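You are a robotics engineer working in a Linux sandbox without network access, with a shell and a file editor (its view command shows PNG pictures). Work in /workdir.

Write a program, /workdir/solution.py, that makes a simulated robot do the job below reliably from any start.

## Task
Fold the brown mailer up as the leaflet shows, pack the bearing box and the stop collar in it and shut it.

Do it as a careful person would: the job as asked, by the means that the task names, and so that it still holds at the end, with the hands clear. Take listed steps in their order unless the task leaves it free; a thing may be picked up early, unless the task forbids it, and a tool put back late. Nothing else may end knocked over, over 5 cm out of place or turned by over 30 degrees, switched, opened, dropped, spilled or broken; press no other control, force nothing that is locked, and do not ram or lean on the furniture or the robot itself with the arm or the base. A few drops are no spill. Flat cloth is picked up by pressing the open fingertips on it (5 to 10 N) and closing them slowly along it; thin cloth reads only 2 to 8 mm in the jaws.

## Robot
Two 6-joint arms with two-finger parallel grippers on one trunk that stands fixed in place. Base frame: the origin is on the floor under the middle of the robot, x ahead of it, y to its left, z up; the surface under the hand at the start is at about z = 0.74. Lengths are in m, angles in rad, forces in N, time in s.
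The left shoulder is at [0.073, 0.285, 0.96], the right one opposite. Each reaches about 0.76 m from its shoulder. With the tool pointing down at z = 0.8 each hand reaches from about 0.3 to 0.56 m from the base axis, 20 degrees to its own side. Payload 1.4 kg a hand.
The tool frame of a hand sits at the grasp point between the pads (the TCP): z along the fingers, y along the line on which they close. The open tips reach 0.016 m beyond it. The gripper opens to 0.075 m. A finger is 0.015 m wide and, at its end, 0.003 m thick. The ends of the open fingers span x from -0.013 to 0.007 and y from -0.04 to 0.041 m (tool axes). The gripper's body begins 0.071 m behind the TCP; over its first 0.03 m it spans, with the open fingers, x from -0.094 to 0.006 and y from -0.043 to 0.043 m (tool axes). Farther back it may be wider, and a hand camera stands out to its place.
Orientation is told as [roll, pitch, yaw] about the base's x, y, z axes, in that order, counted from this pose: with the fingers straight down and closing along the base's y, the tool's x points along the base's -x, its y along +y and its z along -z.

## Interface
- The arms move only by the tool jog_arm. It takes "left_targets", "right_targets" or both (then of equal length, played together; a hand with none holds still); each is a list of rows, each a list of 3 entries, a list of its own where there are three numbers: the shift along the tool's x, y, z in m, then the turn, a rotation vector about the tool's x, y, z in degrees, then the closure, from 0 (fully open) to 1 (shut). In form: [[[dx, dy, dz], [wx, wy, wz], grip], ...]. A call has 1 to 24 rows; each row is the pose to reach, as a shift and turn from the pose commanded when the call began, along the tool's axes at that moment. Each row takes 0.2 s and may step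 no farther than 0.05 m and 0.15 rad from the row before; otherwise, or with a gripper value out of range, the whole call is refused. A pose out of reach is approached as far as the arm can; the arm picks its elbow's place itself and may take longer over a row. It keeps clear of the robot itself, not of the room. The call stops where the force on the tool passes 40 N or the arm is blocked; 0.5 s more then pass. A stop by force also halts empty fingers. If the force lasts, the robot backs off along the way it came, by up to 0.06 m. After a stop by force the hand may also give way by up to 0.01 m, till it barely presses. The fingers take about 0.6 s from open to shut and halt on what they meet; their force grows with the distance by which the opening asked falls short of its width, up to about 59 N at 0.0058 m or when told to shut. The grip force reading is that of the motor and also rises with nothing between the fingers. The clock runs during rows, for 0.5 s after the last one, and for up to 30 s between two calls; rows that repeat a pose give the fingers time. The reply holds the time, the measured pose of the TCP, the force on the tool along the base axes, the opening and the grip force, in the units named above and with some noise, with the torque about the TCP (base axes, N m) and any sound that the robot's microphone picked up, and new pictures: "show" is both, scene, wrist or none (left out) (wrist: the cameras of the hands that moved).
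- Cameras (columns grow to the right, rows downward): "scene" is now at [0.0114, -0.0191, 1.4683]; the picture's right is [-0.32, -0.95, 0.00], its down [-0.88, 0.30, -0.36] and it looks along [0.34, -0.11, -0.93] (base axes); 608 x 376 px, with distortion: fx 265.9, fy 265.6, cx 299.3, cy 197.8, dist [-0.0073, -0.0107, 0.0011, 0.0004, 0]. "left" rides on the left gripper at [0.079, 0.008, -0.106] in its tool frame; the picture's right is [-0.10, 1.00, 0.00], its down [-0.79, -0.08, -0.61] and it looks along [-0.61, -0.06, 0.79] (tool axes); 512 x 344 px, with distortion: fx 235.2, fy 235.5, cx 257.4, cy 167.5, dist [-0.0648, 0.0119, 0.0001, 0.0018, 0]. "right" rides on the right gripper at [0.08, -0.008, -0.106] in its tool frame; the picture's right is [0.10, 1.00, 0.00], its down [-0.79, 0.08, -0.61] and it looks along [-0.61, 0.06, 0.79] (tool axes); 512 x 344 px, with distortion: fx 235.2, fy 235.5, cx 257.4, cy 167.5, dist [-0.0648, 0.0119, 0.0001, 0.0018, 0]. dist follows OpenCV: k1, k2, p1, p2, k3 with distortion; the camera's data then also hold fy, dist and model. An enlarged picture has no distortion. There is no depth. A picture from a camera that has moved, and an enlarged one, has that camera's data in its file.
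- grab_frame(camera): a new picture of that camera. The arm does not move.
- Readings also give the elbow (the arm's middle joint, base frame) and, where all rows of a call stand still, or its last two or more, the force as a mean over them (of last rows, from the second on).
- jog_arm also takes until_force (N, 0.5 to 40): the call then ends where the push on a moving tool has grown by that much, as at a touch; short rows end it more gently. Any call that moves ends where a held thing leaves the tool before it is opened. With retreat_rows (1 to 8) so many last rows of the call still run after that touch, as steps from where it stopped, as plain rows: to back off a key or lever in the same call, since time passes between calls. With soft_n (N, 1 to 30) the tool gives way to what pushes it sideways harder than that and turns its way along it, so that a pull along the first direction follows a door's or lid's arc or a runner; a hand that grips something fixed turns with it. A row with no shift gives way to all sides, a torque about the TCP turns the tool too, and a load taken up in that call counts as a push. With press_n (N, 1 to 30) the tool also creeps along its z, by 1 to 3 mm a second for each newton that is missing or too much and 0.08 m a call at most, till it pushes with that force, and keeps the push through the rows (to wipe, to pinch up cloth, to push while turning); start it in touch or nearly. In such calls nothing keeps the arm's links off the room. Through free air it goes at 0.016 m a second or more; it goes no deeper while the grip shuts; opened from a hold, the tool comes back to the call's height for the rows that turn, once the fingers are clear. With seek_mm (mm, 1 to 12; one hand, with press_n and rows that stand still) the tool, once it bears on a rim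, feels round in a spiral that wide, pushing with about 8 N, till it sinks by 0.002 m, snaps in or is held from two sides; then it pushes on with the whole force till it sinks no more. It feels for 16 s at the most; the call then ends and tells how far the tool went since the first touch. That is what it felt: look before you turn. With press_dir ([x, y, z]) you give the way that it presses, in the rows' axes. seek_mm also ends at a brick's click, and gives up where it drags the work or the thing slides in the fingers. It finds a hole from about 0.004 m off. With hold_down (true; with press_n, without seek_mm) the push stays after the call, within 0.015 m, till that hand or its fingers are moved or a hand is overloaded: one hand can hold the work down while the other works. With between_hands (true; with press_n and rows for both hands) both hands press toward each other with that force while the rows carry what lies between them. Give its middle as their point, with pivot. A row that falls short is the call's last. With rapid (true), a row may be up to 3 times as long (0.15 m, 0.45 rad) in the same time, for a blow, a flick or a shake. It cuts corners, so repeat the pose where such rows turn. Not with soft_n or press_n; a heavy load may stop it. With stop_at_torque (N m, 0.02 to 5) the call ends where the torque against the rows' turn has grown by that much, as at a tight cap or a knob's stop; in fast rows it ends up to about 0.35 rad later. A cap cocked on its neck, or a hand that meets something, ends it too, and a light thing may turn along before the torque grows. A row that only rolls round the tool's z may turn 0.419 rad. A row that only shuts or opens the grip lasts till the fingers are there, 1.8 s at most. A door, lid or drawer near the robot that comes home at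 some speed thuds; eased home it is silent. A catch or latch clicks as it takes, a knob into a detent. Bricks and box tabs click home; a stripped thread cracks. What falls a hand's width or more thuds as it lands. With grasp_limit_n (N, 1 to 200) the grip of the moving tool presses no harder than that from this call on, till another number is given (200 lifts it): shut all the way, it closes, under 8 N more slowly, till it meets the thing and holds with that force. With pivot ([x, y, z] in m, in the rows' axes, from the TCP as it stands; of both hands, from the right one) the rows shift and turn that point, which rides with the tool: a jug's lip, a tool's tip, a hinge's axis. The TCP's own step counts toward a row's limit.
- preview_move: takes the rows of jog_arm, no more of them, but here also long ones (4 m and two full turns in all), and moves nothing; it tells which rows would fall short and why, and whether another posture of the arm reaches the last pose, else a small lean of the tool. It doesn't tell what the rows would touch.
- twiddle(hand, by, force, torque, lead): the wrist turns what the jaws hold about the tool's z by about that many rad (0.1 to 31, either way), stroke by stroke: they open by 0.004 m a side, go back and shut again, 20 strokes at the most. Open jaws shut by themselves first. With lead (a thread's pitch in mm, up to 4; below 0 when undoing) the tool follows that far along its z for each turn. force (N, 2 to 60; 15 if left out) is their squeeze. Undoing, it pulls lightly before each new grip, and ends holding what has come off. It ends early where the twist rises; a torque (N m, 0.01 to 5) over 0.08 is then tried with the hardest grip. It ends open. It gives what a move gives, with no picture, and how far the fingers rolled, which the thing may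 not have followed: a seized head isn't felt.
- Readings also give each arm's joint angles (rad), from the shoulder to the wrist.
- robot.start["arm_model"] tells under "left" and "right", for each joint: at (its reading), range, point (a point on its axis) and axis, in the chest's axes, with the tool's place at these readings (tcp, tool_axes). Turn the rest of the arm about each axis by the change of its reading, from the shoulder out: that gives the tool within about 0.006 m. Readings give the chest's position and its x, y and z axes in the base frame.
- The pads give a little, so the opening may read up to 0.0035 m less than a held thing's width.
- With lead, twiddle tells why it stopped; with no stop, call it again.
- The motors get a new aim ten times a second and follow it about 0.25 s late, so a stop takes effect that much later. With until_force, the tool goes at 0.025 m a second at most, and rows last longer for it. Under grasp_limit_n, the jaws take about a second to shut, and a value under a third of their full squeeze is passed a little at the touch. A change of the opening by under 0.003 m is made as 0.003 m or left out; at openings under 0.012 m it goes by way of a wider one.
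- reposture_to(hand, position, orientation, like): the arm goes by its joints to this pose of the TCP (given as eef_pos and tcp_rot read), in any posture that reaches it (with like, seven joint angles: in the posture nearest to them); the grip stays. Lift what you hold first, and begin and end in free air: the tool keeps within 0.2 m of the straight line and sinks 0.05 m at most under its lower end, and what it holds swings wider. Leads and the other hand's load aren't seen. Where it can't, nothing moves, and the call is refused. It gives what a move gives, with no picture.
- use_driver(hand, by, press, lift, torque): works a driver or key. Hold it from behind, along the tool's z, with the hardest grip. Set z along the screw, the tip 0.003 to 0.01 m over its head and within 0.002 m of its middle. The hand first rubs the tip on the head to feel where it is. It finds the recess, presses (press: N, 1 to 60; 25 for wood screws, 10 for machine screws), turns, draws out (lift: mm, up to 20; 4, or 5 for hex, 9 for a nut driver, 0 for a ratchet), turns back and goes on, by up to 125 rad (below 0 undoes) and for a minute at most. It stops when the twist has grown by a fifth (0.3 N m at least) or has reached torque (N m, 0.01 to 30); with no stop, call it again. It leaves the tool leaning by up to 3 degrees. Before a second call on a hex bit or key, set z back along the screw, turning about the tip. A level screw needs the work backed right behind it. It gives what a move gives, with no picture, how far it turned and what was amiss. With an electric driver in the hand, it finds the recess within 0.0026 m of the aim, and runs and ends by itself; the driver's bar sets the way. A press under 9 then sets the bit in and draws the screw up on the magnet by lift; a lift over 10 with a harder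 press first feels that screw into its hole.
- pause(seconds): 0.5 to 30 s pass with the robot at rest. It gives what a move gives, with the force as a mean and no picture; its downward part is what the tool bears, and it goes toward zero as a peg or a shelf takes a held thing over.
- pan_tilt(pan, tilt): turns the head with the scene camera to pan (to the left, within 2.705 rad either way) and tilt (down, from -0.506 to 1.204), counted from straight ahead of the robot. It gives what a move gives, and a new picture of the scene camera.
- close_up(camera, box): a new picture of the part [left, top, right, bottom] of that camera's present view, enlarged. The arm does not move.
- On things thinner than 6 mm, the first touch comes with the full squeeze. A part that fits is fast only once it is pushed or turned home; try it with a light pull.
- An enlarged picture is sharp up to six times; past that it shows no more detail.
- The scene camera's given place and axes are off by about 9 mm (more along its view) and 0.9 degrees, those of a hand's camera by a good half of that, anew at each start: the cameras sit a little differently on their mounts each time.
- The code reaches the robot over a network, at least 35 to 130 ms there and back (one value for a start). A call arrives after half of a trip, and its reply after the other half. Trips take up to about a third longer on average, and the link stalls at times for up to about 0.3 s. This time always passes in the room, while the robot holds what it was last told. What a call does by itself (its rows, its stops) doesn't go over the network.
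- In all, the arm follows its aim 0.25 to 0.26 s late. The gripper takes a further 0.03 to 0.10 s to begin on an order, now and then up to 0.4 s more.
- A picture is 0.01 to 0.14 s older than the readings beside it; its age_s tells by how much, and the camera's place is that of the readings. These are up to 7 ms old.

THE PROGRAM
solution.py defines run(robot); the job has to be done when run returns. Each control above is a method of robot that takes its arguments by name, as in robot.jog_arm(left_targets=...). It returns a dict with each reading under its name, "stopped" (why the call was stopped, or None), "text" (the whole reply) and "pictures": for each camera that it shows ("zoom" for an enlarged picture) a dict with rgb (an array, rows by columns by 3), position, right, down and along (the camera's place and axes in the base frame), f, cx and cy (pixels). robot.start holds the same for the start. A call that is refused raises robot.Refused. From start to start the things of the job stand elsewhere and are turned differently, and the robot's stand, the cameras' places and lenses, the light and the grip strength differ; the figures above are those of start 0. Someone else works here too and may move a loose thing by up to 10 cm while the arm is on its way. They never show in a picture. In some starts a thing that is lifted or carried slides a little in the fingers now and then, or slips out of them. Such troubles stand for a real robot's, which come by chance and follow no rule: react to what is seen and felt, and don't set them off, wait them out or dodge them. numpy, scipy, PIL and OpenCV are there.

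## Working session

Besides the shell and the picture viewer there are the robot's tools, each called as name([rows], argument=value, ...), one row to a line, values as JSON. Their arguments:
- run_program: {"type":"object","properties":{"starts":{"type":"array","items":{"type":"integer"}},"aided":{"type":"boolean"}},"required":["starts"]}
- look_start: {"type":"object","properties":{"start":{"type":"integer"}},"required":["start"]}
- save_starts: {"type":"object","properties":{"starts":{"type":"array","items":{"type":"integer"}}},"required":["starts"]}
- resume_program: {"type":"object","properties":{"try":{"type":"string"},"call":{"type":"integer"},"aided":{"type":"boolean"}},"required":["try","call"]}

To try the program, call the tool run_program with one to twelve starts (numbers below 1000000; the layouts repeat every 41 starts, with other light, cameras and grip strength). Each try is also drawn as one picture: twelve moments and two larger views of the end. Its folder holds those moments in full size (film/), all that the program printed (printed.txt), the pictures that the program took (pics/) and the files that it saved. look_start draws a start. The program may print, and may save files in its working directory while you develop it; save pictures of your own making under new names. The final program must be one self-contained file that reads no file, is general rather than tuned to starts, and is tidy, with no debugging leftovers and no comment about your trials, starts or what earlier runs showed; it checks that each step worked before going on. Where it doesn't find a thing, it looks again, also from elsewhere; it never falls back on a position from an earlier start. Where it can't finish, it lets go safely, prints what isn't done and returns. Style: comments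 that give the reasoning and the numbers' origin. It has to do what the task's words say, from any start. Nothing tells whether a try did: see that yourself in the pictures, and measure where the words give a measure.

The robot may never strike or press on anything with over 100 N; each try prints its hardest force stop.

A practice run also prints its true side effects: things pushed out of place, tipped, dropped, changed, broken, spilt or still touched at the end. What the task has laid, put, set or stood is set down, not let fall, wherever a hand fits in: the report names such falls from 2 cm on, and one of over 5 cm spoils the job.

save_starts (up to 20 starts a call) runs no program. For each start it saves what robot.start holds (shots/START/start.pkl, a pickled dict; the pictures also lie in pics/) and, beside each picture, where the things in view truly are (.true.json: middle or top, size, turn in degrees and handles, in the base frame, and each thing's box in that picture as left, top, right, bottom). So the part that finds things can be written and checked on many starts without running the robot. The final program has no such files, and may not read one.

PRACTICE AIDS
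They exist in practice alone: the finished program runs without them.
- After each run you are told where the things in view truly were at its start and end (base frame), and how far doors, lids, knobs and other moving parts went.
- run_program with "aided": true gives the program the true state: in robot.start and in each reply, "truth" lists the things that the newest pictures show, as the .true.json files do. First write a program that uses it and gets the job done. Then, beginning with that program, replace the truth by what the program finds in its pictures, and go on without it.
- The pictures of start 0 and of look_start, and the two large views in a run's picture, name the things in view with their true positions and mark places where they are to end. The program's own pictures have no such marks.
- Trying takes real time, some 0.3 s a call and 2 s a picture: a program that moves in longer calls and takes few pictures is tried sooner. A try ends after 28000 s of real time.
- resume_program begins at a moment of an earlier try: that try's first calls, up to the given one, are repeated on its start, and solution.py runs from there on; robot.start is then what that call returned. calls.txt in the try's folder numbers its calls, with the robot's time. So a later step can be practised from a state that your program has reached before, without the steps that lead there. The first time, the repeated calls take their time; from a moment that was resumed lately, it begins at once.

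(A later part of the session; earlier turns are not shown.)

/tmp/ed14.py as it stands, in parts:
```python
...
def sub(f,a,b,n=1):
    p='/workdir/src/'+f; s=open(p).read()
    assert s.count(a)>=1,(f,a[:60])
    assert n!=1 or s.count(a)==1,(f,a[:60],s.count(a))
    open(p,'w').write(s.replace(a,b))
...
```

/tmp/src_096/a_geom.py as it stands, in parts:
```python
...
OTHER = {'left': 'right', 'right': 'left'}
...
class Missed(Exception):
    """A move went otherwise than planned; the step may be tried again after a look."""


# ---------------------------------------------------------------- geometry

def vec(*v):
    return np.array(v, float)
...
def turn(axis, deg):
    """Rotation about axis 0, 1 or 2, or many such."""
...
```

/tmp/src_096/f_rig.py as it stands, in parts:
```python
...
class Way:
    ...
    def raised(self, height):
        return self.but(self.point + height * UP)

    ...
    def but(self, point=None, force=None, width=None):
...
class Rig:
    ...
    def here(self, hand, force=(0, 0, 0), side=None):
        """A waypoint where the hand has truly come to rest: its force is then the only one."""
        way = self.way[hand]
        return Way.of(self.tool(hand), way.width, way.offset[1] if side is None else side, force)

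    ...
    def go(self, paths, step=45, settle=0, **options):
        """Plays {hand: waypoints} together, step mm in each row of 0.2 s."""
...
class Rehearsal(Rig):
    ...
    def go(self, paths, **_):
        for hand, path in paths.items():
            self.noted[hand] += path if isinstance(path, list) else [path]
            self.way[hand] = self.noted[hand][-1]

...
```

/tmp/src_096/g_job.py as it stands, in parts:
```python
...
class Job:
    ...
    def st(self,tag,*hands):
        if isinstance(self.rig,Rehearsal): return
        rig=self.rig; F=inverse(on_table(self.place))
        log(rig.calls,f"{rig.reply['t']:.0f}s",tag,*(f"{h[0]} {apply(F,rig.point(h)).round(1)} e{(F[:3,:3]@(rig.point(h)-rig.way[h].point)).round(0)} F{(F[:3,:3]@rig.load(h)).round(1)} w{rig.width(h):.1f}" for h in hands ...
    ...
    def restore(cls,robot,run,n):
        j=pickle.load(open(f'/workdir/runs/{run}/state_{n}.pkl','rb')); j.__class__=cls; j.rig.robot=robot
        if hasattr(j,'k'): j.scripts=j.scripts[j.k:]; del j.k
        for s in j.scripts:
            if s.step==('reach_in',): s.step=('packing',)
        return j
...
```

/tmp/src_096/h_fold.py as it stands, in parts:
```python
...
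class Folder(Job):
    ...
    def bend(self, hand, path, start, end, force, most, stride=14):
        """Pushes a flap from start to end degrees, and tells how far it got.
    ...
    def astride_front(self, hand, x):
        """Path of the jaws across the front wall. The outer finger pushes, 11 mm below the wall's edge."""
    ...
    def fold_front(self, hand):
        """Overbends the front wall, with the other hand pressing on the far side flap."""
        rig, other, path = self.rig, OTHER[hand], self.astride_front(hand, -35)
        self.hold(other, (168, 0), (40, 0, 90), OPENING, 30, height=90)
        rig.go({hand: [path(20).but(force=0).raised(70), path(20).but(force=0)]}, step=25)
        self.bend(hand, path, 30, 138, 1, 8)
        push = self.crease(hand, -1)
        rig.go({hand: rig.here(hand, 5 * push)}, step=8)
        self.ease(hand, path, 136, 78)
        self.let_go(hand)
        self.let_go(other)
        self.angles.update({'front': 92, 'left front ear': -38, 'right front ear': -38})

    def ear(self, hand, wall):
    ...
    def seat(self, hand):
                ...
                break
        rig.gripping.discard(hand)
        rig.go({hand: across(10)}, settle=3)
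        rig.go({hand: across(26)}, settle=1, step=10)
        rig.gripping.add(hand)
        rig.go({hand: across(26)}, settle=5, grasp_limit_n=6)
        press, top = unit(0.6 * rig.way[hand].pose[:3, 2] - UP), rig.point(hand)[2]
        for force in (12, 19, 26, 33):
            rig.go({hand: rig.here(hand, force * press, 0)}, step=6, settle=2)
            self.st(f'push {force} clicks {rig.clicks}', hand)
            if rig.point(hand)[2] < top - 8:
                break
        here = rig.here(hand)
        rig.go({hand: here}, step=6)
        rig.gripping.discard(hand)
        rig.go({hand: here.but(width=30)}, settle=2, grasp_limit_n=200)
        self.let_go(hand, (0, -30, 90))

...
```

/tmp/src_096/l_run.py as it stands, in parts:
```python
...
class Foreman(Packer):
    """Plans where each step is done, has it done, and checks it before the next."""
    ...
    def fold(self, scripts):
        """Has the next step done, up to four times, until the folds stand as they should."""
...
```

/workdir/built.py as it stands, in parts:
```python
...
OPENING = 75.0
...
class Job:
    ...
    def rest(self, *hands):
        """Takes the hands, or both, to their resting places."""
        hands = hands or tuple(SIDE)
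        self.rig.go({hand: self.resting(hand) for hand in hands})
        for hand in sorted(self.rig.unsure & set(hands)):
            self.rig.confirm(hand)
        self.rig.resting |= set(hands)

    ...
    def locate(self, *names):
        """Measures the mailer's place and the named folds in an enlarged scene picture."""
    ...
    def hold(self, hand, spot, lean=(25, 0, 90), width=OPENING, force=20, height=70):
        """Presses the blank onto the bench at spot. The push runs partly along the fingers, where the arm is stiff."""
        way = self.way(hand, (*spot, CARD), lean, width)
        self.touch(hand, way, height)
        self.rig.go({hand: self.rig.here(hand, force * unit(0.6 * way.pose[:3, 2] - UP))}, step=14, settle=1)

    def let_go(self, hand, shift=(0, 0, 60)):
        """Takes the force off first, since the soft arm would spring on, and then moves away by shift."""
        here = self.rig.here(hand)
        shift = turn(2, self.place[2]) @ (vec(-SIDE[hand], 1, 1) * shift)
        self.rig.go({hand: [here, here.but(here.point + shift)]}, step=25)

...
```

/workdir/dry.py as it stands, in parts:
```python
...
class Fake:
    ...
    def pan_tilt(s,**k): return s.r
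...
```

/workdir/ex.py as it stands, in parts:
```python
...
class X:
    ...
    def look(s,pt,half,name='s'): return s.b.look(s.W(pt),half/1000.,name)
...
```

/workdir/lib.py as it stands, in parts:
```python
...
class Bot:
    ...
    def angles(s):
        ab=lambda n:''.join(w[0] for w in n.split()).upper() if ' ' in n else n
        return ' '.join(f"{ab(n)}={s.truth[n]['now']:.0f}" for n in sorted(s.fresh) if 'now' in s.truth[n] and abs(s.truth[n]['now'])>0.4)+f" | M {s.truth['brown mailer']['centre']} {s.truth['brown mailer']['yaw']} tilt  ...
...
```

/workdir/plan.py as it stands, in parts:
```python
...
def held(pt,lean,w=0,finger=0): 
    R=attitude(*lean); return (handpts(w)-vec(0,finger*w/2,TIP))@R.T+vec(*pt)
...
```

```bash
cd /workdir; cat src/f_rig.py
```

```text
from e_bench import *  #DEV
import pickle  #DEV


# ---------------------------------------------------------------- moving and looking

# Moves are written in a frame that lies on the bench, mostly the mailer's. AHEAD is the
# frame of a mailer that squarely faces the robot: x to the robot's right, y away from it.
AHEAD = -90.0
UPRIGHT = turn(2, -AHEAD) @ TOOL_DOWN      # fingers down, closing along x, camera toward -y


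def attitude(lean_x, lean_y, roll):
    """An upright hand, rolled about the vertical and then leant over toward +x and +y."""
    return rot((-lean_y, lean_x, 0)) @ turn(2, roll) @ UPRIGHT


def attitude_of(R):
    """The inverse of attitude()."""
    back = -R[:, 2]
    lean = back[:2] * np.degrees(np.arccos(np.clip(back[2], -1, 1))) / (np.linalg.norm(back[:2]) + 1e-9)
    camera = rot((-lean[1], lean[0], 0)).T @ R[:, 0]
    return vec(*lean, np.degrees(np.arctan2(camera[0], -camera[1])))


class Way:
    """A waypoint in the base frame, kept as numbers that may be interpolated.

    point is where the tip of one finger's pad (finger = 1 or -1, along the tool's y) or the
    middle between both tips (0) is to be, and force is what it is to exert there."""

    def __init__(self, numbers):
        self.numbers = numbers
        self.point, self.force = numbers[0:3], numbers[3:6]
        self.width, self.offset = numbers[9], vec(0, numbers[10], TIP)
        R = turn(2, AHEAD) @ attitude(*numbers[6:9])
        self.pose = pose(R, self.point - R @ self.offset)

    @staticmethod
    def at(place, point, lean, width=0, finger=0, force=(0, 0, 0)):
        """From a point, lean (x, y, roll) and force given in the frame at place."""
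        frame, extra = on_table(place), wrap(place[2] - AHEAD)
        lean = turn(2, extra) @ vec(*lean) + extra * UP
        return Way(np.r_[apply(frame, point), frame[:3, :3] @ force, lean, width, finger * width / 2])

    @staticmethod
    def of(T, width, side=0, force=(0, 0, 0)):
        """From a pose of the tool in the base frame, with the point side mm along the tool's y."""
        return Way(np.r_[apply(T, (0, side, TIP)), force, attitude_of(turn(2, -AHEAD) @ T[:3, :3]), width, side])

    def turned(self, by):
        """Turned about its point by a rotation vector in the base frame."""
        numbers = self.numbers.copy()
        numbers[6:9] = attitude_of(turn(2, -AHEAD) @ rot(by) @ self.pose[:3, :3])
        return Way(numbers)

    def raised(self, height):
        return self.but(self.point + height * UP)

    def toward(self, other, share):
        return Way(self.numbers + share * (other.numbers - self.numbers))

    def but(self, point=None, force=None, width=None):
        numbers = self.numbers.copy()
        for part, value in ((slice(0, 3), point), (slice(3, 6), force)):
            if value is not None:
                numbers[part] = value
        if width is not None:
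            numbers[9:] = width, numbers[10] * width / max(self.width, 1e-6)
        return Way(numbers)


class Rig:
    """The robot, with moves through true waypoints and pictures with true poses."""

    def __init__(self, robot):
        self.robot, self.reply = robot, robot.start
        self.arms = {hand: Arm(hand) for hand in SIDE}
        self.calibration = Calibration(self.arms)
        self.commanded, self.way = {}, {}
        self.gripping, self.unsure, self.resting = set(), set(), set()
        self.overview = self.bench = None
        self.clicks, self.gains, self.pan = 0, {}, 0.0
        self.calls, self.truth = 0, {}  #DEV
        for hand in SIDE:
            self.take_pose(hand)

    def call(self, name, **arguments):
        """Uses one of the robot's controls, keeps its readings and counts the clicks that were heard."""
        self.calls += 1  #DEV
        try:
            reply = getattr(self.robot, name)(**arguments)
        except self.robot.Refused as refusal:
            for hand in SIDE:
                self.take_pose(hand)
                self.unsure.add(hand)
            raise Missed(f'{name} was refused: {refusal}') from refusal
        if 'left_joint angles' in reply:
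            self.reply = reply
        self.clicks += sum(line.count('click') for line in reply['text'].splitlines() if line.startswith('heard'))
        self.note(name, reply)  #DEV
        return reply

    def joints(self, hand):
        return self.arms[hand].joints(self.reply)

    def width(self, hand):
        return 1000 * self.reply[hand + '_grip_width']

    def load(self, hand):
        """Force on the tool along the base axes."""
        return np.array(self.reply.get(hand + '_mean force', self.reply[hand + '_contact_force']), float)

    def tool(self, hand):
        """Where the tool truly is, with the gears' give under its present load."""
        return self.arms[hand].true_pose(self.joints(hand), load=self.load(hand), at=self.way[hand].offset)

    def here(self, hand, force=(0, 0, 0), side=None):
        """A waypoint where the hand has truly come to rest: its force is then the only one."""
        way = self.way[hand]
        return Way.of(self.tool(hand), way.width, way.offset[1] if side is None else side, force)

    def point(self, hand):
        """Where the point of the present waypoint has truly got to."""
        return apply(self.tool(hand), self.way[hand].offset)

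    def take_pose(self, hand):
        """Goes on from where the arm stands, as the robot does after a stop."""
        T, old = self.arms[hand].true_pose(self.joints(hand)), self.way.get(hand)
        self.commanded[hand] = self.arms[hand].chain(self.joints(hand))[0]
        self.way[hand] = Way.of(T, old.width, old.offset[1]) if old else Way.of(T, self.width(hand))

    def aim(self, hand, way):
        return self.arms[hand].aim(way.pose, way.point, way.force)

    def go(self, paths, step=45, settle=0, **options):
        """Plays {hand: waypoints} together, step mm in each row of 0.2 s."""
        paths = {hand: path if isinstance(path, list) else [path] for hand, path in paths.items()}
        rows, now = [], {hand: self.way[hand] for hand in paths}
        for i in range(max(map(len, paths.values()))):
            goal = {hand: path[min(i, len(path) - 1)] for hand, path in paths.items()}
            count = 1
            for hand in paths:
                before = self.aim(hand, now[hand]) if rows else self.commanded[hand]
                change = as_nudge(inverse(before) @ self.aim(hand, goal[hand]))
                # 8 degrees keep a row within the 0.15 rad that it may turn
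                count = max(count, np.linalg.norm(change[:3]) / step, np.linalg.norm(change[3:]) / 8)
                if goal[hand].force.any():      # the jaws act sooner than the arm, so in touch they go slowly
                    count = max(count, abs(goal[hand].width - now[hand].width) / 4)
            count = int(np.ceil(count - 0.01))
            rows += [{hand: now[hand].toward(goal[hand], (k + 1) / count) for hand in paths} for k in range(count)]
            now = goal
        self.play(rows + rows[-1:] * settle, **options)

    def play(self, rows, **options):
        """Sends rows of waypoints, split where one would step too far, 24 to a call."""
        hands, steps = list(rows[0]), []
        self.resting -= set(hands)
        before = {hand: self.commanded[hand] for hand in hands}
        for row in rows:
            change = {hand: as_nudge(inverse(before[hand]) @ self.aim(hand, row[hand])) for hand in hands}
            count = int(max(max(np.linalg.norm(c[:3]) / 49, np.linalg.norm(c[3:]) / 8.5) for c in change.values())) + 1
            steps += [(row, {hand: before[hand] @ nudge(change[hand] * (k + 1) / count) for hand in hands})
                      for k in range(count)]
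            before = steps[-1][1]
        self.check(rows)  #DEV
        for first in range(0, len(steps), 24):
            chunk, targets = steps[first:first + 24], {}
            for hand in hands:
                shifts = [as_nudge(inverse(self.commanded[hand]) @ poses[hand]) for _, poses in chunk]
                targets[hand + '_targets'] = [
                    [(shift[:3] / 1000).tolist(), shift[3:].tolist(),
                     1.0 if hand in self.gripping else float(np.clip(1 - row[hand].width / OPENING, 0, 1))]
                    for shift, (row, _) in zip(shifts, chunk)]
                self.way[hand], self.commanded[hand] = chunk[-1][0][hand], chunk[-1][1][hand]
            reply = self.call('jog_arm', **targets, **options)
            short = [hand for hand in hands if f'{hand} hand out of reach' in reply['text']]
            if reply['stopped'] or short:
                for hand in SIDE if reply['stopped'] else short:
                    self.take_pose(hand)
                    self.unsure.add(hand)
                raise Missed(reply['stopped'] or 'a pose was out of reach')

    def confirm(self, hand):
        """An arm settles for a moment after a stop, so its aim is known anew only by an absolute move."""
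        T = self.commanded[hand]
        try:
            self.call('reposture_to', hand=hand, position=(T[:3, 3] / 1000).tolist(),
                      orientation=Rotation.from_matrix(T[:3, :3] @ TOOL_DOWN).as_euler('xyz').tolist(),
                      like=list(self.reply[hand + '_joint angles']))
            self.unsure.discard(hand)
        except Missed:
            pass

    def gap(self, points):
        """How far points stay from the robot's body and from the leaflet."""
        return np.minimum(box_gap(points, BODY), self.bench.leaflet_gap(points))

    def room(self, hand, poses, width=OPENING):
        """Clearance of the hand in each pose from shelf, leaflet and joint limits (3 mm to the degree)."""
        arm = self.arms[hand]
        points = np.concatenate([apply(poses, hand_points(width)), arm.wrist_motor(poses)], -2)
        return np.minimum(self.gap(points).min(-1), 3 * arm.margin(poses))

    def room_along(self, hand, ways):
        return self.room(hand, np.array([way.pose for way in ways])).min()

    def picture(self, data, hand=None):
        """A picture with its true pose and the robot's own parts marked."""
        camera = hand or 'scene'
        if camera not in self.gains:    # taken from its first view, which is a whole one
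            self.gains[camera] = white_balance(data['rgb'])
        picture = Picture(data, self.gains[camera])
        picture.arm = self.arms.get(hand)
        if hand:
            picture.joints = self.joints(hand)
            picture.mount = inverse(picture.arm.chain(picture.joints)[0]) @ picture.told
        picture.pose = self.calibration.camera(picture)
        solids = [SHELF]
        for name, arm in self.arms.items():
            solids += arm.solids(self.joints(name), self.width(name))
        picture.hide(solids, 6 if hand else int(picture.focal[0] / 130))
        self.pictures = getattr(self, 'pictures', [])[-3:] + [picture]  #DEV
        return picture

    def hand_picture(self, hand):
        return self.picture(self.call('grab_frame', camera=hand)['pictures'][hand], hand)

    def scene_picture(self):
        """The head looks as far down as it can. Once the blank is found it stays put, and so stays calibrated."""
        self.overview = self.picture(self.call('pan_tilt', pan=self.pan, tilt=1.2)['pictures']['scene'])
        return self.overview

    def close_up(self, points):
        """An enlarged part of the scene camera's view that holds these points."""
        pixels = self.overview.project(points)
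        middle, half = (pixels.max(0) + pixels.min(0)) / 2, (pixels.max(0) - pixels.min(0)) / 2 + 6
        size = vec(*self.overview.size[::-1]) - 1
        half = np.minimum(max(half / size) * size, size / 2)
        middle = np.clip(middle, half, size - half)
        box = [int(round(v)) for v in (*(middle - half), *(middle + half))]
        return self.picture(self.call('close_up', camera='scene', box=box)['pictures']['zoom'])
    #DEV<
    pan=0.0
    def note(self, name, reply):
        for t in reply.get('truth') or []: self.truth[t['name'].replace('brown mailer ','')]=t
        self.fresh=[t['name'].replace('brown mailer ','') for t in reply.get('truth') or []]
        if reply.get('stopped'): log('STOP',self.calls,reply['stopped'])
        for line in reply['text'].splitlines():
            if line and not line.startswith(('t:','left_','right_','chest','head','truth','{','[')) and not any(k in line for k in('stops so far','stopped in row','picture','joints allow','taken','cx and cy')) and len(line)<400: log('  >',self.calls,line)
    def check(self, rows):
        for hand in rows[0]:
            m=min(self.arms[hand].margin(r[hand].pose) for r in rows)
            if m<2: log('REACH',self.calls+1,hand,round(m,1),*[self.arms[hand].solve(r[hand].pose)[0].round() for r in rows if self.arms[hand].margin(r[hand].pose)==m][:1])
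        for hand in rows[0]:
            if (k:=abs(self.arms[hand].asked/MOST_GIVE).max())>1: log('CAP',self.calls+1,hand,round(k,2),self.arms[hand].asked.round(1))
        import sys; sys.path.insert(0,'/workdir'); from plan import handpts,cKDTree
        worst={}
        for r in rows:
            W={**self.way,**r}; P={h:apply(W[h].pose,handpts(int(round(W[h].width/5)*5))) for h in SIDE}
            d={'hands':cKDTree(P['left'][::2]).query(P['right'][::2],distance_upper_bound=40)[0].min()-8}
            for h in r:
                far=np.linalg.norm(P[h]-apply(W[h].pose,TIP*UP),axis=1)>55
                d['table '+h]=P[h][far,2].min()-TABLE+5; d['body '+h]=box_gap(P[h],BODY).min()+8
            for k,v in d.items(): worst[k]=min(worst.get(k,99),v)
        bad={k:round(v) for k,v in worst.items() if v<14}
        if bad: log('NEAR',self.calls+1,bad)
    #DEV>


class Rehearsal(Rig):
    """Stands in for the rig and only notes where a step would take the hands."""

    def __init__(self, rig):
        self.way, self.noted = dict(rig.way), {hand: [] for hand in SIDE}
        self.gripping, self.clicks = set(), 0

    def go(self, paths, **_):
        for hand, path in paths.items():
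            self.noted[hand] += path if isinstance(path, list) else [path]
            self.way[hand] = self.noted[hand][-1]

    def play(self, rows, **_):
        for row in rows:
            self.go(row)

    def tool(self, hand):
        return self.way[hand].pose

    def width(self, hand):
        return self.way[hand].width

    def load(self, hand):
        return -self.way[hand].force
```

```bash
cd /workdir; grep -n -E "STOP|MISSED" runs/100_start1235/log.txt | cut -c1-200; N=$(grep -n "STOP" runs/100_start1235/log.txt | head -1 | cut -d: -f1); sed -n "$((N-8)),$((N+22))p" runs/100_start1235/log.txt | tr -s ' ' | cut -c1-260; echo; grep -l "held thing left" runs/09[0-9]_*/log.txt | while read f; do echo $f $(grep -h MISSED $f | cut -c1-70 | tr '\n' ';'); done
```

```text
343:STOP 408 stopped in row 5 (right hand): the held thing left the tool; the commanded pose is now the measured one
344:MISSED side_wall stopped in row 5 (right hand): the held thing left the tool; the commanded pose is now the measured one
397 753s bend 76 f2.4 r [ 49.4 -12.7 76.9] e[ 2. 5. -0.] F[0. 0.4 1.9] w57.8 | BW=90 FW=88 LBE=90 LFE=90 LIW=92 LOW=90 LWT=88 RBE=90 RFE=90 RIW=28 ROW=90 RWT=57 M[472, -19, 741] -90.0
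398 754s bend 95 f2.4 r [ 52.4 -17.4 67.6] e[ 4. 3. -3.] F[ 0.7 -0.8 0.9] w52.4 | BW=90 FW=88 LBE=90 LFE=90 LIW=92 LOW=90 LWT=88 RBE=90 RFE=90 RIW=28 ROW=90 RWT=67 M[472, -19, 741] -90.0
399 756s bend 110 f1.9 r [ 55.1 -17. 59.2] e[4. 3. 1.] F[ 0.5 -0.1 0.7] w46.6 | BW=90 FW=88 LBE=90 LFE=90 LIW=92 LOW=90 LWT=88 RBE=89 RFE=89 RIW=28 ROW=88 RWT=82 M[472, -19, 741] -90.0
400 757s bend 121 f1.8 r [ 58.2 -16.7 52.5] e[3. 3. 3.] F[-0.6 -1.1 3.1] w40.0 | BW=90 FW=88 LBE=90 LFE=90 LIW=92 LOW=90 LWT=88 RBE=89 RFE=89 RIW=32 ROW=87 RWT=90 M[472, -19, 741] -90.0
401 758s bend 134 f2.0 r [ 63. -17. 46.1] e[5. 3. 2.] F[-0.1 -1. 2.1] w39.1 | BW=90 FW=88 LBE=90 LFE=90 LIW=92 LOW=90 LWT=88 RBE=89 RFE=89 RIW=32 ROW=88 RWT=98 M[472, -19, 741] -90.0
402 760s low r [ 70.7 -18. 9.1] e[ 3. -2. 0.] F[-0.2 -0.4 0.6] w31.3 | BW=90 FW=88 LBE=90 LFE=90 LIW=92 LOW=90 LWT=88 RBE=89 RFE=89 RIW=63 ROW=89 RWT=98 M[472, -19, 741] -90.0
403 762s shut 30 r [ 93.2 -18.2 9.3] e[ 3. -2. -1.] F[ 0.3 -0.1 1.8] w8.6 | BW=90 FW=88 LBE=90 LFE=90 LIW=92 LOW=90 LWT=88 RBE=90 RFE=90 RIW=110 ROW=90 RWT=70 M[472, -19, 741] -90.0
407 770s push 12 clicks 0 r [ 92.3 -16.7 13.7] e[-1. 3. -6.] F[-0.7 1.2 6.1] w10.1 | BW=90 FW=88 LBE=90 LFE=90 LIW=92 LOW=90 LWT=88 RBE=90 RFE=90 RIW=110 ROW=90 RWT=69 M[472, -19, 741] -90.0
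STOP 408 stopped in row 5 (right hand): the held thing left the tool; the commanded pose is now the measured one
MISSED side_wall stopped in row 5 (right hand): the held thing left the tool; the commanded pose is now the measured one
locate None ('right outer', 'lid') [473.2 -16.3 -89.1 0. -24.5] moved [ 0.9 -2. 0.1] 161 0.68 iou 0.742 | FW=88 LBE=90 LFE=90 LIW=92 LLW=-1 LOW=90 LWT=88 RBE=90 RIW=105 RLW=21 ROW=90 RWT=74 M[473, -19, 741] -90.0
locate None ('right outer', 'lid') [473.3 -16.2 -89.2 100. -24.5] moved [ 1. -1.9 0.1] 184 0.85 iou 0.838 | FW=88 LBE=90 LFE=90 LIW=92 LLW=-1 LOW=90 LWT=88 RBE=90 RIW=105 RLW=21 ROW=90 RWT=74 M[473, -19, 741] -90.0
DONE ('side_wall', 'right') {'right outer': 90, 'lid': -24} | FW=88 LBE=90 LFE=90 LIW=92 LLW=-1 LOW=90 LWT=88 RBE=90 RIW=105 RLW=21 ROW=90 RWT=74 M[473, -19, 741] -90.0
room ('press_home', 'right') 43
SAVED 415 before press_home 783s
 > 417 heard: click, click
418 791s top clicks 2 r [85.6 -6.2 67.5] e[-3. 2. -3.] F[-0.4 2. 23.7] w0.0 | BW=90 FW=89 LFE=90 LIW=92 LOW=90 LWT=88 lid=-28 RBE=90 RIW=92 RLW=21 ROW=90 RWT=88 M[473, -19, 741] -89.0
locate None ('right outer',) [473.7 -16.1 -89. 95.4] moved [0.4 0.1 0.1] 196 0.86 iou 0.835 | FW=89 LBE=90 LFE=90 LIW=92 LLW=-1 LOW=90 LWT=88 RBE=90 RIW=92 RLW=21 ROW=90 RWT=87 M[473, -18, 741] -89.0
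DONE ('press_home', 'right') {'right outer': 90} | FW=89 LBE=90 LFE=90 LIW=92 LLW=-1 LOW=90 LWT=88 RBE=90 RIW=92 RLW=21 ROW=90 RWT=87 M[473, -18, 741] -89.0
make room -1 [380. 30. -88.] 31
424 804s front wall r [ 31.4 -56.2 42.5] e[1. 0. 0.] F[-0. 0.2 0. ] w2.9 | BW=90 FW=89 LBE=90 LFE=90 LIW=92 LOW=90 LWT=88 lid=-28 RBE=90 RIW=92 ROW=90 RWT=87 M[476, -18, 743] -89.0 tilt 2
425 808s dragged r [ 28. -57.6 41.3] e[-2. -1. -1.] F[-0.6 0.9 0.7] w2.9 | BW=90 FW=89 LBE=90 LFE=90 LIW=92 LOW=90 LWT=88 lid=-28 RBE=90 RIW=92 ROW=90 RWT=87 M[381, 30, 742] -88.0 tilt 1
locate None () [380.9 32.9 -87.6] moved [0.9 2.9 0.4] 174 0.83 iou 0.849 | LBE=90 LFE=90 LIW=92 LLW=-1 LOW=90 LWT=88 RBE=90 RIW=92 RLW=21 ROW=90 RWT=87 TF=-1 M[381, 30, 741] -88.0
room ('packing',) 59
SAVED 429 before pack 814s
room ('packing',) 59
grasp bearing box left [320.53 401.75 -29.85] 60.14587955617873 20 [0.323, 0.398, 0.749]
 item bearing box [324.9 406.7 61.2] miss 0.7 36
432 818s down l [-377.8 -39. 7.1] e[ 0. -0. 1.] F[ 0.3 -0.8 0. ] w74.9 | LBE=90 LFE=90 LIW=92 LLW=-1 LOW=90 LWT=88 lid=-28 RBE=90 RIW=92 RLW=21 ROW=90 RWT=87 M[381, 30, 741] -88.0
433 821s grip l [-378. -38.7 6.6] e[0. 0. 1.] F[0.2 0.1 0.3] w53.6 | LBE=90 LFE=90 LIW=92 LLW=-1 LOW=90 LWT=88 lid=-28 RBE=90 RIW=92 RLW=21 ROW=90 RWT=87 M[381, 30, 741] -88.0
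carry [353.48 332.01 760.05] 12

runs/094_start27/log.txt MISSED side_wall stopped in row 3 (left hand): the held thing left the;
runs/096_start50/log.txt MISSED stow stopped in row 8 (left hand): the held thing left the tool;
```

```bash
cd /workdir; cat src/i_shut.py src/j_move.py
```

```text
from h_fold import *  #DEV


# ---------------------------------------------------------------- shutting the lid

def facing(back, jaw):
    """Lean and roll of a hand whose wrist lies toward back and whose finger 1 lies toward jaw."""
    z = -unit(back)
    y = unit(jaw - (jaw @ z) * z)
    return attitude_of(np.column_stack([np.cross(y, z), y, z]))


class Shutter(Folder):
    """Pictures 6 and 7 of the leaflet: wings, tuck and lid. The packed tray slides at 1 N, so it is always held."""

    def on_wall(self, hand):
        """Holds the tray down by the top of a side wall, outside the lid's way."""
        way = self.way(hand, (91, -22, WALL + CARD), (30, -8, 0))
        self.rig.go({hand: way.but(way.point - 60 * way.pose[:3, 2])})
        self.touch(hand, way, 12)
        self.rig.go({hand: self.rig.here(hand, 26 * unit(0.4 * way.pose[:3, 2] - UP))}, step=14, settle=1)
        self.st('on wall', hand)

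    def at_tuck(self, hand, lid, fold, slant, width=20, back=0, shift=0):
        """The jaws round the tuck at these angles, the hand in its plane and slanted toward its own side.

        back draws the hand off along the fingers, and shift moves it toward the tuck's inner face."""
        T = panel_poses({**self.angles, 'lid': lid, 'tuck': fold})['tuck']
        wrist = vec(sin(slant), cos(slant), 0)
        lean = facing(T[:3, :3] @ wrist, T[:3, 2])
        return self.way(hand, apply(T, (35, TUCK_Y + 21, shift) + back * wrist), lean, width)

    def take_tuck(self, hand, tilt, slant, squeeze):
        """Grips the tuck, tilted inward so far that the arm reaches it, and gives the lid's angle.

        The lid reads 4 degrees too far shut in the pictures. The jaws come in wide open."""
        rig, lid = self.rig, self.angles['lid'] - 4
        fold = max(tilt - lid, self.angles.get('tuck', 0))
        shift = -0.3 * (fold - self.angles.get('tuck', 0))
        rig.go({hand: [self.at_tuck(hand, lid, fold + 20, slant, OPENING, 110, shift - 16),
                       self.at_tuck(hand, lid, fold, slant, OPENING, 70, shift)]})
        rig.go({hand: [self.at_tuck(hand, lid, fold, slant, OPENING, 0, shift),
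                       self.at_tuck(hand, lid, fold, slant, 45, 0, -2)]}, step=15)
        rig.gripping.add(hand)
        rig.go({hand: rig.way[hand]}, settle=4, grasp_limit_n=squeeze)
        self.st('gripped', hand)
        self.angles['lid'] = lid
        return lid

    def leave_tuck(self, hand):
        """Takes the force off the tuck before letting go, or the arm would fling the tray."""
        rig = self.rig
        rig.go({hand: rig.here(hand)}, step=10)
        rig.gripping.discard(hand)
        here = rig.here(hand).but(width=60)
        rig.go({hand: here}, settle=3, grasp_limit_n=200)
        rig.go({hand: here.but(here.point - 75 * here.pose[:3, 2])}, step=25)

    def fold_wing(self, hand):
        """Folds a wing in while the other hand holds the lid by its tuck."""
        self.take_tuck(OTHER[hand], 2, 58, 45)
        self.crease_wing(hand)
        self.leave_tuck(OTHER[hand])

    def bend_tuck(self, hand):
        """Turns the gripped tuck to 106 degrees, from which it comes back to about 55."""
        lid = self.take_tuck(hand, 19, 35, 30)
        self.rig.go({hand: self.at_tuck(hand, min(lid, -25), 106, 35)}, step=15, settle=1)
        self.st('bent', hand)
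        self.rig.go({hand: self.at_tuck(hand, lid, 58, 35)}, step=15)
        self.leave_tuck(hand)
        self.angles['tuck'] = 56

    def crease_wing(self, hand, gap=14):
        """Overbends a wing with the outer finger, and then pinches it against the lid.

        A wing has to stand at a full 90 degrees to pass inside the side wall. That takes 170, and
        more force than the lid's crease bears, so the last of it is done between the jaws."""
        rig, R = self.rig, turn(0, max(self.angles['back'] + self.angles['lid'] + 2, 71))
        lean = facing(R @ (cos(28), sin(28), 0), -R[:, 2])

        def path(fold, out=38, off=3):
            point, push = self.on('right wing', WING_X + out, LID_Y + 66, -off, right_wing=fold)
            return self.way(hand, point, lean, np.interp(fold, (15, 70, 110, 140), (0, 62, 62, 44)), -1, push)
        rig.go({hand: [path(0, 90, -20).but(force=0), path(0, 80, 12).but(force=0)]})
        rig.go({hand: path(0, 38, 12).but(force=0)}, step=20)
        self.st('behind', hand)
        self.bend(hand, path, 0, 138, 0.8, 7, stride=18)
        rig.go({hand: path(162).but(force=2 * path(162).force, width=36)}, step=8, settle=1)
        self.st('deep', hand)
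        middle = Way.of(rig.way[hand].pose, 36)
        rig.go({hand: middle.but(width=gap)}, settle=3)
        self.st('pinched', hand)
        rig.go({hand: middle.but(width=70)}, settle=3)
        rig.go({hand: [path(110).but(force=0), path(80, 38, 12).but(force=0), path(80, 38, 50).but(force=0)]}, step=15)
        self.angles[hand + ' wing'] = 90

    def lower_lid(self, hand):
        """Pushes the lid down to 78 degrees, so that it stays at about 40 with the wings' corners in the tray."""
        rig, start = self.rig, self.angles['lid']

        def path(lid, off=4, x=64):
            point, push = self.on('lid', x, LID_Y + 85, -off, lid=lid)
            return self.way(hand, point, (np.interp(lid, (10, 70), (52, 30)), -7, 0), 0, 0, push)
        rig.go({hand: [path(start, off, x).but(force=0) for off, x in ((-30, 150), (26, 110), (26, 64))]}, step=30)
        reached = self.bend(hand, path, start, 78, 0.8, 6, stride=18)
        self.ease(hand, path, reached, 25)
        self.let_go(hand, (60, 0, 50))
        self.angles['lid'] = 40

    def tuck_in(self, hand):
        """Guides the tuck in behind the front wall with one finger, till the other meets the lid.

        The tuck's edge clears the wall by a mm for each degree that it is bent beyond 104, and it lags
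        the finger by 4 to 13 degrees. Much more would take away the spring that holds the lid shut."""
        rig, start, bent = self.rig, min(self.angles['lid'], 53), 123 + 4 * self.tries

        def finger(lid, fold, off=2.5):
            point, push = self.on('tuck', -12, TUCK_Y + 38, -off, lid=lid, tuck=fold)
            return self.way(hand, point, (26, -24, 90), 56, 1, push)

        def path(fold):
            return finger(np.interp(fold, (56, 112), (start, 53)), fold)
        rig.go({hand: [finger(start, 56, 70).but(force=0), finger(start, 56, 14).but(force=0)]}, step=30)
        self.bend(hand, path, 56, bent - 4, 0.5, 7, stride=15)
        force = rig.way[hand].force
        for lid in (55, 60, 65, 70, 71, 71):
            way = finger(lid, bent)
            force = force + 0.14 * (way.point - rig.point(hand))
            rig.go({hand: way.but(force=force)}, step=5, settle=1)
            self.st(f'enter {lid} {force.round(1)}', hand)
        rig.go({hand: rig.here(hand, force - 3 * UP, -way.offset[1])}, step=5, settle=1)
        self.st('rear', hand)

    def on_lid(self, hand, lid, force=0, off=2.5):
        """The rear finger on the middle of the lid, the other one clear of its front edge."""
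        point, push = self.on('lid', -12, LID_Y + 58, -off, lid=lid)
        return self.way(hand, point, (18, 0, 90), OPENING, -1, force * push)

    def look_at_lid(self, hand):
        """From the head, a lid that is ajar has the very outline of a shut one. So a hand looks from the side."""
        self.rig.go({hand: self.way(hand, (180, 0, 165), (34, 0, 90), OPENING)}, settle=2)
        self.measure(hand, 'lid', 'tuck')
        if self.angles['lid'] > 78:     # a shut lid reads up to 8 degrees less, and hides its tuck
            self.angles.update(lid=90, tuck=90)

    def shut(self, hand):
        """Bends the tuck, lowers the lid, tucks it in and presses it shut; what already stands is left so."""
        self.on_wall(OTHER[hand])
        for action, fold, least in ((self.bend_tuck, 'tuck', 25), (self.lower_lid, 'lid', 25)):
            if self.angles.get(fold, 0) < least:
                action(hand)
                self.rest(hand)
                self.locate('lid', 'tuck')
                if self.angles[fold] < least:
                    raise Missed(f'the {fold} has sprung back')
        if self.angles['lid'] < 65:     # with its tuck outside, the lid springs back to 52 degrees at the most
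            self.tuck_in(hand)
        else:
            self.rig.go({hand: self.on_lid(hand, 65, off=30)})
        for lid, force in ((78, 6), (91, 9), (91, 16)):
            self.rig.go({hand: self.on_lid(hand, lid, force)}, step=7, settle=1)
            self.st(f'lid {lid} clicks {self.rig.clicks}', hand)
        self.let_go(hand)
        self.let_go(OTHER[hand], (40, 0, 60))
        self.angles.update(lid=90, tuck=90)
from i_shut import *  #DEV


# ---------------------------------------------------------------- placing the mailer

def find_grips():
    """Spots where a fingertip catches the blank's edge: (x, y, inward, leeway, panel that must lie flat)."""
    half = [(146, -63, 135, 50, 'front'), (146, 63, 225, 50, 'back'), (83, 231, 216, 50, 'back'),
            (227, 0, 180, 15, None)]
    grips = half + [(-x, y, 180 - inward, leeway, panel) for x, y, inward, leeway, panel in half]
    grips.append((0, -114, 90, 40, 'front'))

    def faces(a, b):
        return abs(wrap(angle(b[1] - a[1], b[0] - a[0]) - a[2])) < a[3]
    # Two tips hold the blank if each lies where the other pushes; 230 mm leave room for both hands.
    return [(a, b) for a in grips for b in grips if faces(a, b) and faces(b, a) and np.hypot(a[0] - b[0], a[1] - b[1]) > 230]


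GRIPS = find_grips()
MIDDLE = vec(0, 65, 0)      # of the flat blank's area
LOW = 34                    # what stays higher than this passes well over the goods


def upright(hand, point):
    """A shut hand at a point of the bench, leaning just a little for reach or off the shelf."""
    away = point[:2] - (60, 300 * SIDE[hand])
    lean = np.interp(np.linalg.norm(away), (400, 500), (0, -12)) * unit(away)
    lean[0] += np.interp(point[0], (200, 260), (12, 0))
    return Way(np.r_[point, 0, 0, 0, -lean[1], lean[0], -60 * SIDE[hand] + 0.4 * angle(away[1], away[0]), 0, 0])


def remoteness(places, goal):
    """How far the blank has yet to go, in mm; a degree moves the fingertips by about 2.5 mm."""
    shift = apply(on_table(places), MIDDLE) - apply(on_table(goal), MIDDLE)
    return np.linalg.norm(shift, axis=-1) + 2.5 * abs(wrap(places[..., 2] - goal[2]))


def low_card(place, angles):
    return [ring for ring in footprint(place, angles) if ring[:, 2].min() < TABLE + LOW]


def thinned(things, keys):
    """One of the things for each rounded key."""
    return things[np.unique(np.round(keys), axis=0, return_index=True)[1]]


def push_room(arm, pushes):
    """Clearance of the commands for firm pushes, which lie up to 150 mm beyond the hand.

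    They too must keep to the joints' limits and off the robot's body, though with less to spare."""
    aims = arm.aim(pushes[..., :4], pushes[..., :3, 4], pushes[..., :3, 5])
    corners = apply(aims, np.vstack(hand_solids(OPENING)[8:]))
    return np.minimum(box_gap(corners, BODY).min(-1) + 16, 3 * arm.solve(aims)[1] + 12)


class Script:
    """What a step takes up round the mailer: hand poses, card, and spots that need bench under them."""

    def __init__(self, job, step, angles):
        double, frame = copy(job), inverse(on_table(job.place))
        double.rig, double.angles = Rehearsal(job.rig), dict(angles)
        double.rest = double.locate = double.measure = lambda *_: None
        getattr(double, step[0])(*step[1:])
        self.step, self.angles, self.poses, self.pushes = step, double.angles, {}, {}
        for hand, ways in double.rig.noted.items():
            if ways:
                # Each way as columns that a pose can carry: the tool's pose, then point and force.
                table = frame @ np.array([np.column_stack([way.pose, (*way.point, 1), (*way.force, 0)]) for way in ways])
                keys = np.hstack([table[:, :3, 3] / 8, 12 * table[:, :3, 0], 12 * table[:, :3, 2], table[:, :3, 5] / 3])
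                firm = np.linalg.norm(table[:, :3, 5], axis=1) > 15
                self.poses[hand] = thinned(table[..., :4], keys[:, :9])
                if firm.any():
                    self.pushes[hand] = thinned(table[firm], keys[firm] / 2)
        tips = apply(frame, [way.point for ways in double.rig.noted.values() for way in ways])
        self.feet = np.vstack([tips[tips[:, 2] < 8], RINGS['base']])
        self.card, self.before = apply(frame, np.vstack(footprint(job.place, angles))), angles
        hands = apply(np.vstack(list(self.poses.values())), hand_points(OPENING)).reshape(-1, 3)
        hands = hands[np.hypot(hands[:, 0] / 2, hands[:, 1]) > 90]      # the rest is far from shelf and leaflet
        self.hands = thinned(hands, hands / 14)

    def room(self, rig, places, floor=-25):
        """Least clearance in mm with the mailer at each place. Places below floor are spared further tests."""
        if len(places) > 1000:
            return np.concatenate([self.room(rig, part, floor) for part in np.array_split(places, len(places) // 500)])
        tests = [lambda F, hand=hand: 3 * rig.arms[hand].margin(F[:, None] @ self.poses[hand]) for hand in self.poses]
        tests += [lambda F: rig.bench.margin(apply(F, self.feet)), lambda F: rig.bench.leaflet_gap(apply(F, self.card)),
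                  lambda F: rig.gap(apply(F, self.hands))]
        tests += [lambda F, hand=hand: rig.gap(rig.arms[hand].wrist_motor(F[:, None] @ self.poses[hand])).min(-1)
                  for hand in self.poses]
        tests += [lambda F, hand=hand: push_room(rig.arms[hand], F[:, None] @ self.pushes[hand]) for hand in self.pushes]
        frames, room = on_table(places), np.full(len(places), np.inf)
        if self.step[0] == 'lift_front':    # the wrists lie side by side, and meet if the mailer is turned by 16 degrees
            room = 6 * (15 - abs(wrap(places[:, 2] - AHEAD)))
        for test in tests:
            left = room > floor
            if left.any():
                room[left] = np.minimum(room[left], test(frames[left]).min(-1))
        return room

    def low_parts(self, place):
        """Outlines of all that comes near enough to the bench to brush one of the goods."""
        outlines, hand = low_card(place, self.before), np.vstack([hand_points(OPENING), *hand_solids(OPENING)[:8]])
        for points in apply(on_table(place) @ np.vstack(list(self.poses.values())), hand):
            low = points[points[:, 2] < TABLE + LOW, :2]
            if len(low):
                outlines.append(cv2.convexHull(low.astype(np.float32))[:, 0])
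        return outlines


# Places worth trying. Near yaw -90 the steps that need both arms far out leave little leeway.
PLACES = block(range(290, 471, 10), range(-120, 121, 15), (-125, -115, -106, *range(-100, -79, 2), -74, -65, -55))
ROOMY = 22      # mm of clearance to plan with: slides end up to 5 mm off, and the mailer creeps


class Mover(Shutter):
    """Slides the mailer about: no one place on the bench lets the arms reach every fold."""

    def map_reach(self):
        """Notes where on the bench each hand can set an upright fingertip down."""
        self.spots = Grid((100, -700), (720, 720), 20)
        points = np.column_stack([self.spots.points, np.full(len(self.spots.points), TABLE)])
        self.reach = {}
        for hand in SIDE:
            ways = [upright(hand, point) for point in points]
            room = np.minimum(*(self.rig.room(hand, np.array([way.raised(z).pose for way in ways]), 0) for z in (0, 60)))
            self.reach[hand] = np.minimum(room, self.rig.bench.margin(points)).reshape(self.spots.shape)

    def choose_place(self, scripts, near):
        """The place that serves the most of the coming steps: (place, its clearance, how many it serves)."""
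        # The side flaps' ends must stay in reach there, or the mailer could not be slid on from it.
        ends = [self.spots.lookup(self.reach[hand], apply(on_table(PLACES), (-227 * s, 0, 0))) for hand, s in SIDE.items()]
        places = PLACES[np.minimum(*ends) >= min(20, np.minimum(*ends).max())]
        least, count = np.full(len(places), np.inf), 0
        for script in scripts:
            room = np.minimum(least, script.room(self.rig, places, -25 if count == 0 else 0))
            good = room >= (min(ROOMY, room.max()) if count == 0 else min(ROOMY, least.max()))
            if not good.any():
                break
            places, least, count = places[good], room[good], count + 1
        best = np.argmax(np.minimum(least, 30) - 0.03 * remoteness(places, near))
        return places[best], least[best], count

    def plan_stroke(self, place, angles, goal, obstacles=()):
        """The slide that brings the mailer closest to goal: (places on the way, a grip for each hand)."""
        bench, start, end = self.rig.bench, apply(on_table(place), MIDDLE), apply(on_table(goal), MIDDLE)
        changes = np.array([(*(far * (end - start) + aside)[:2], share * wrap(goal[2] - place[2]))
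                            for far in (1, 0.5, 0) for share in (1, 0.75, 0.5, 0.35, 0.2, 0.1, 0)
                            for aside in block((0, -25, 25, -60, 60), (0, -50, 50), (0,))])
        paths = vec(*start[:2], place[2]) + changes[:, None] * np.linspace(0, 1, 10)[:, None]
        paths[..., :2] = apply(on_table(paths), -MIDDLE)[..., :2]
        frames = on_table(paths)
        card = apply(frames, apply(inverse(on_table(place)), np.vstack(footprint(place, angles))))
        gap = bench.leaflet_gap(card).min(-1)
        for obstacle in obstacles:
            gap = np.minimum(gap, np.linalg.norm(card[..., :2] - obstacle[:2], axis=-1).min(-1) - 40)
        support = bench.margin(apply(frames, MIDDLE))
        fine = ((gap >= np.minimum(gap[:, :1] - 2, 10)) & (support >= np.minimum(support[:, :1] - 4, 70))).all(1)
        best = (remoteness(place, goal), None)
        for grips in GRIPS:
            if all(abs(angles.get(grip[4], 0)) < 12 for grip in grips):
                left, right = (apply(frames, (*grip[:2], 0)) for grip in grips)
                room = np.minimum(self.spots.lookup(self.reach['left'], left), self.spots.lookup(self.reach['right'], right))
                room = np.minimum(room, left[..., 1] - right[..., 1] - 30).min(1)      # the arms must not cross
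                cost = np.where(fine & (room > 10), remoteness(paths[:, -1], goal) - 0.05 * np.minimum(room, 40), np.inf)
                if cost.min() < best[0] - 4 * (best[1] is None):
                    best = (cost.min(), (paths[cost.argmin()], dict(zip(SIDE, grips))))
        return best[1]

    def plan_strokes(self, place, angles, goal):
        """All slides from place to goal, as far as any can be found."""
        strokes = []
        while len(strokes) < 8 and remoteness(place, goal) > 10 and (stroke := self.plan_stroke(place, angles, goal)):
            strokes.append(stroke)
            place = stroke[0][-1]
        return strokes

    def slide(self, path, grips):
        """Two fingertips squeeze the blank between them with 3 N and take it along the path."""
        rig, frames = self.rig, on_table(path)

        def tips(k, back, z, squeeze=0, down=0, drag=None):
            ways = {}
            for hand, (x, y, inward, _, _) in grips.items():
                spot, across = vec(x, y, 0), vec(*grips[OTHER[hand]][:2], 0) - (x, y, 0)
                force = squeeze * frames[k, :3, :3] @ unit(across) - down * UP + (drag[hand] if drag else 0)
                point = apply(frames[k], spot - back * vec(cos(inward), sin(inward), 0) + z * UP)
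                ways[hand] = upright(hand, point).but(force=force)
            return ways

        def go(*rows, **options):
            rig.go({hand: [row[hand] for row in rows] for hand in SIDE}, **options)
        go(tips(0, 14, 110 if self.angles else 60), tips(0, 14, 10))
        go(tips(0, 14, -1, 0, 2), tips(0, 0, -1, 4, 2), step=7, settle=1)
        self.st('in')
        # Joints and fingertips lose 1 to 3 N to friction: the least is added at once, the rest as the tips lag.
        tracks = {hand: apply(frames @ inverse(frames[0]), rig.point(hand)) * (1, 1, 0) for hand in SIDE}
        drags = [{hand: 1.2 * unit(track[k] - track[k - 1] + 1e-6) for hand, track in tracks.items()} for k in range(len(path))]
        go(*(tips(k, 0, -1, 3, 2, drags[k]) for k in range(1, len(path))), step=12, settle=1)
        drag = drags[-1]
        for _ in range(5):
            lag = {hand: track[-1] - rig.point(hand) * (1, 1, 0) for hand, track in tracks.items()}
            line = unit(tracks['left'][-1] - tracks['right'][-1])
            slack = line * ((lag['left'] - lag['right']) @ line) / 2       # mere squeeze
            lag = {hand: lag[hand] - s * slack for hand, s in SIDE.items()}
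            log('  lag', *(v[:2].round() for v in lag.values()))
            if max(map(np.linalg.norm, lag.values())) < 3:
                break
            drag = {hand: drag[hand] + 0.17 * lag[hand] for hand in SIDE}
            go(tips(-1, 0, -1, 3, 2, drag), step=6, settle=1)
        self.place = path[-1]
        self.st('slid')
        go(tips(-1, 0, 0), tips(-1, 10, 8), tips(-1, 14, 110 if self.angles else 60), step=20)

    def drag(self, goal):
        """Takes the tray to goal by its front wall."""
        rig, hand = self.rig, 'right' if self.place[1] + goal[1] < 60 else 'left'

        def astride():
            return self.way(hand, (30, -WALL_Y, 42), (12, -3, 90), 40)
        rig.go({hand: astride().raised(60)})
        rig.go({hand: astride()}, step=15)
        rig.gripping.add(hand)
        rig.go({hand: astride()}, settle=4, grasp_limit_n=25)
        self.st('front wall', hand)
        pull = unit(np.r_[goal[:2] - self.place[:2], 0] + 1e-6)
        self.place = np.array(goal, float)
        rig.go({hand: astride().but(force=0.6 * pull)}, step=10, settle=2)
        self.st('dragged', hand)
        rig.gripping.discard(hand)
        rig.go({hand: rig.here(hand)}, settle=3, grasp_limit_n=200)
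        self.let_go(hand, (10, 0, 70))
```

```bash
cd /workdir; rm -rf /tmp/src_099; cp -r src /tmp/src_099; cat /tmp/ed14.py; cat res; python - <<'E'
exec(open('/tmp/ed14.py').read())
sub('h_fold.py','''        """Overbends the front wall, with the other hand pressing on the far side flap."""
        rig, other, path = self.rig, OTHER[hand], self.astride_front(hand, -35)
        self.hold(other, (168, 0), (40, 0, 90), OPENING, 30, height=90)
        rig.go({hand: [path(20).but(force=0).raised(70), path(20).but(force=0)]}, step=25)
        self.bend(hand, path, 30, 138, 1, 8)
''','''        """Overbends the front wall, with the other hand pressing on the far side flap.

        The outer finger comes down 10 mm or more wide of the wall's edge, lest it press the wall flat again."""
        rig, other, path = self.rig, OTHER[hand], self.astride_front(hand, -35)
        start = np.clip(self.angles['front'], 20, 30)
        under = path(start - 10).but(force=0)
        wide = under.but(under.point - (12 + 3 * self.tries) * turn(2, self.place[2])[:, 1])
        self.hold(other, (168, 0), (40, 0, 90), OPENING, 30, height=90)
        rig.go({hand: [wide.raised(70), wide, wide, under]}, step=25)
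        self.st('under', hand)
        self.bend(hand, path, start, 138, 1, 8)
''')
sub('f_rig.py','''                raise Missed(reply['stopped'] or 'a pose was out of reach')
''','''                trouble = reply['stopped'] or 'a pose was out of reach'
                raise (Slipped if 'left the tool' in trouble else Missed)(trouble)
''')
sub('a_geom.py','''    """A move went otherwise than planned; the step may be tried again after a look."""
''','''    """A move went otherwise than planned; the step may be tried again after a look."""


class Slipped(Missed):
    """A move was stopped because the jaws lost touch with what they held."""
''')
sub('h_fold.py','''            rig.go({hand: rig.here(hand, force * press, 0)}, step=6, settle=2)
            self.st(f'push {force} clicks {rig.clicks}', hand)
''','''            with suppress(Slipped):     # the jaws are still round the wall, and close on it again
                rig.go({hand: rig.here(hand, force * press, 0)}, step=6, settle=2)
            self.st(f'push {force} clicks {rig.clicks}', hand)
''')
E
grep -n "Missed" src/a_geom.py; grep -n "WALL_Y\b" src/c_mailer.py | head -3; python build.py /tmp/b.py
```

```text
import re
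def sub(f,a,b,n=1):
    p='/workdir/src/'+f; s=open(p).read()
    assert s.count(a)>=1,(f,a[:60])
    assert n!=1 or s.count(a)==1,(f,a[:60],s.count(a))
    open(p,'w').write(s.replace(a,b))
def cut(f,a,b):
    p='/workdir/src/'+f; s=open(p).read(); i=s.index(a); k=s.index(b,i); open(p,'w').write(s[:i]+s[k:]); return s[i:k]
#!/bin/bash
# res RUN_startK N [steps]: solution.py that goes on from a saved state
cat > /workdir/solution.py <<EOF
import sys; sys.path.insert(0,'/workdir/src')
from l_run import *
def run(robot):
    j=Foreman.restore(robot,'$1',$2)
    try:
        if ${3:-0}:
            for _ in range(${3:-0}): j.fold(j.scripts); j.scripts=j.scripts[1:]
        else: j.work()
        log('FINISHED')
    except Exception:
        import traceback; log(traceback.format_exc()[-700:])
    robot.pan_tilt(pan=2.5,tilt=-0.5)
EOF
21:class Missed(Exception):
25:class Slipped(Missed):
17:WALL_Y = 56.5       # creases of the front and back wall
28:        'base': (None, (0, 0), (0, 0), mirrored([(SIDE_X, -WALL_Y), (SIDE_X, WALL_Y)])),
29:        'front': ('base', (0, -WALL_Y), (0, -1),
attributes only stored: set()
2463 lines; over 132: []
```

```bash
cd /workdir; cat > solution.py <<'E'
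import sys; sys.path.insert(0,'/workdir/src')
from l_run import *
def run(robot):
    j=Foreman.restore(robot,'100_start1235',196)
    try:
        hand='right'; path=j.astride_front(hand,-35)
        j.hold('left',(168,0),(40,0,90),OPENING,30,height=90)
        w=j.way(hand,(-35,-100,3),(8,-28,90),50,1)
        j.rig.go({hand:[w.raised(70),w.but(force=-5*UP)]},step=15,settle=2); j.st('flattened',hand)
        j.let_go(hand); j.let_go('left'); j.rest(); j.locate('front','back','lid'); log('ANGLES',j.angles)
        for _ in range(2): j.fold(j.scripts); j.scripts=j.scripts[1:]
        log('FINISHED')
    except Exception:
        import traceback; log(traceback.format_exc()[-700:])
    robot.pan_tilt(pan=2.5,tilt=-0.5)
E
```

```text
(no output)
```

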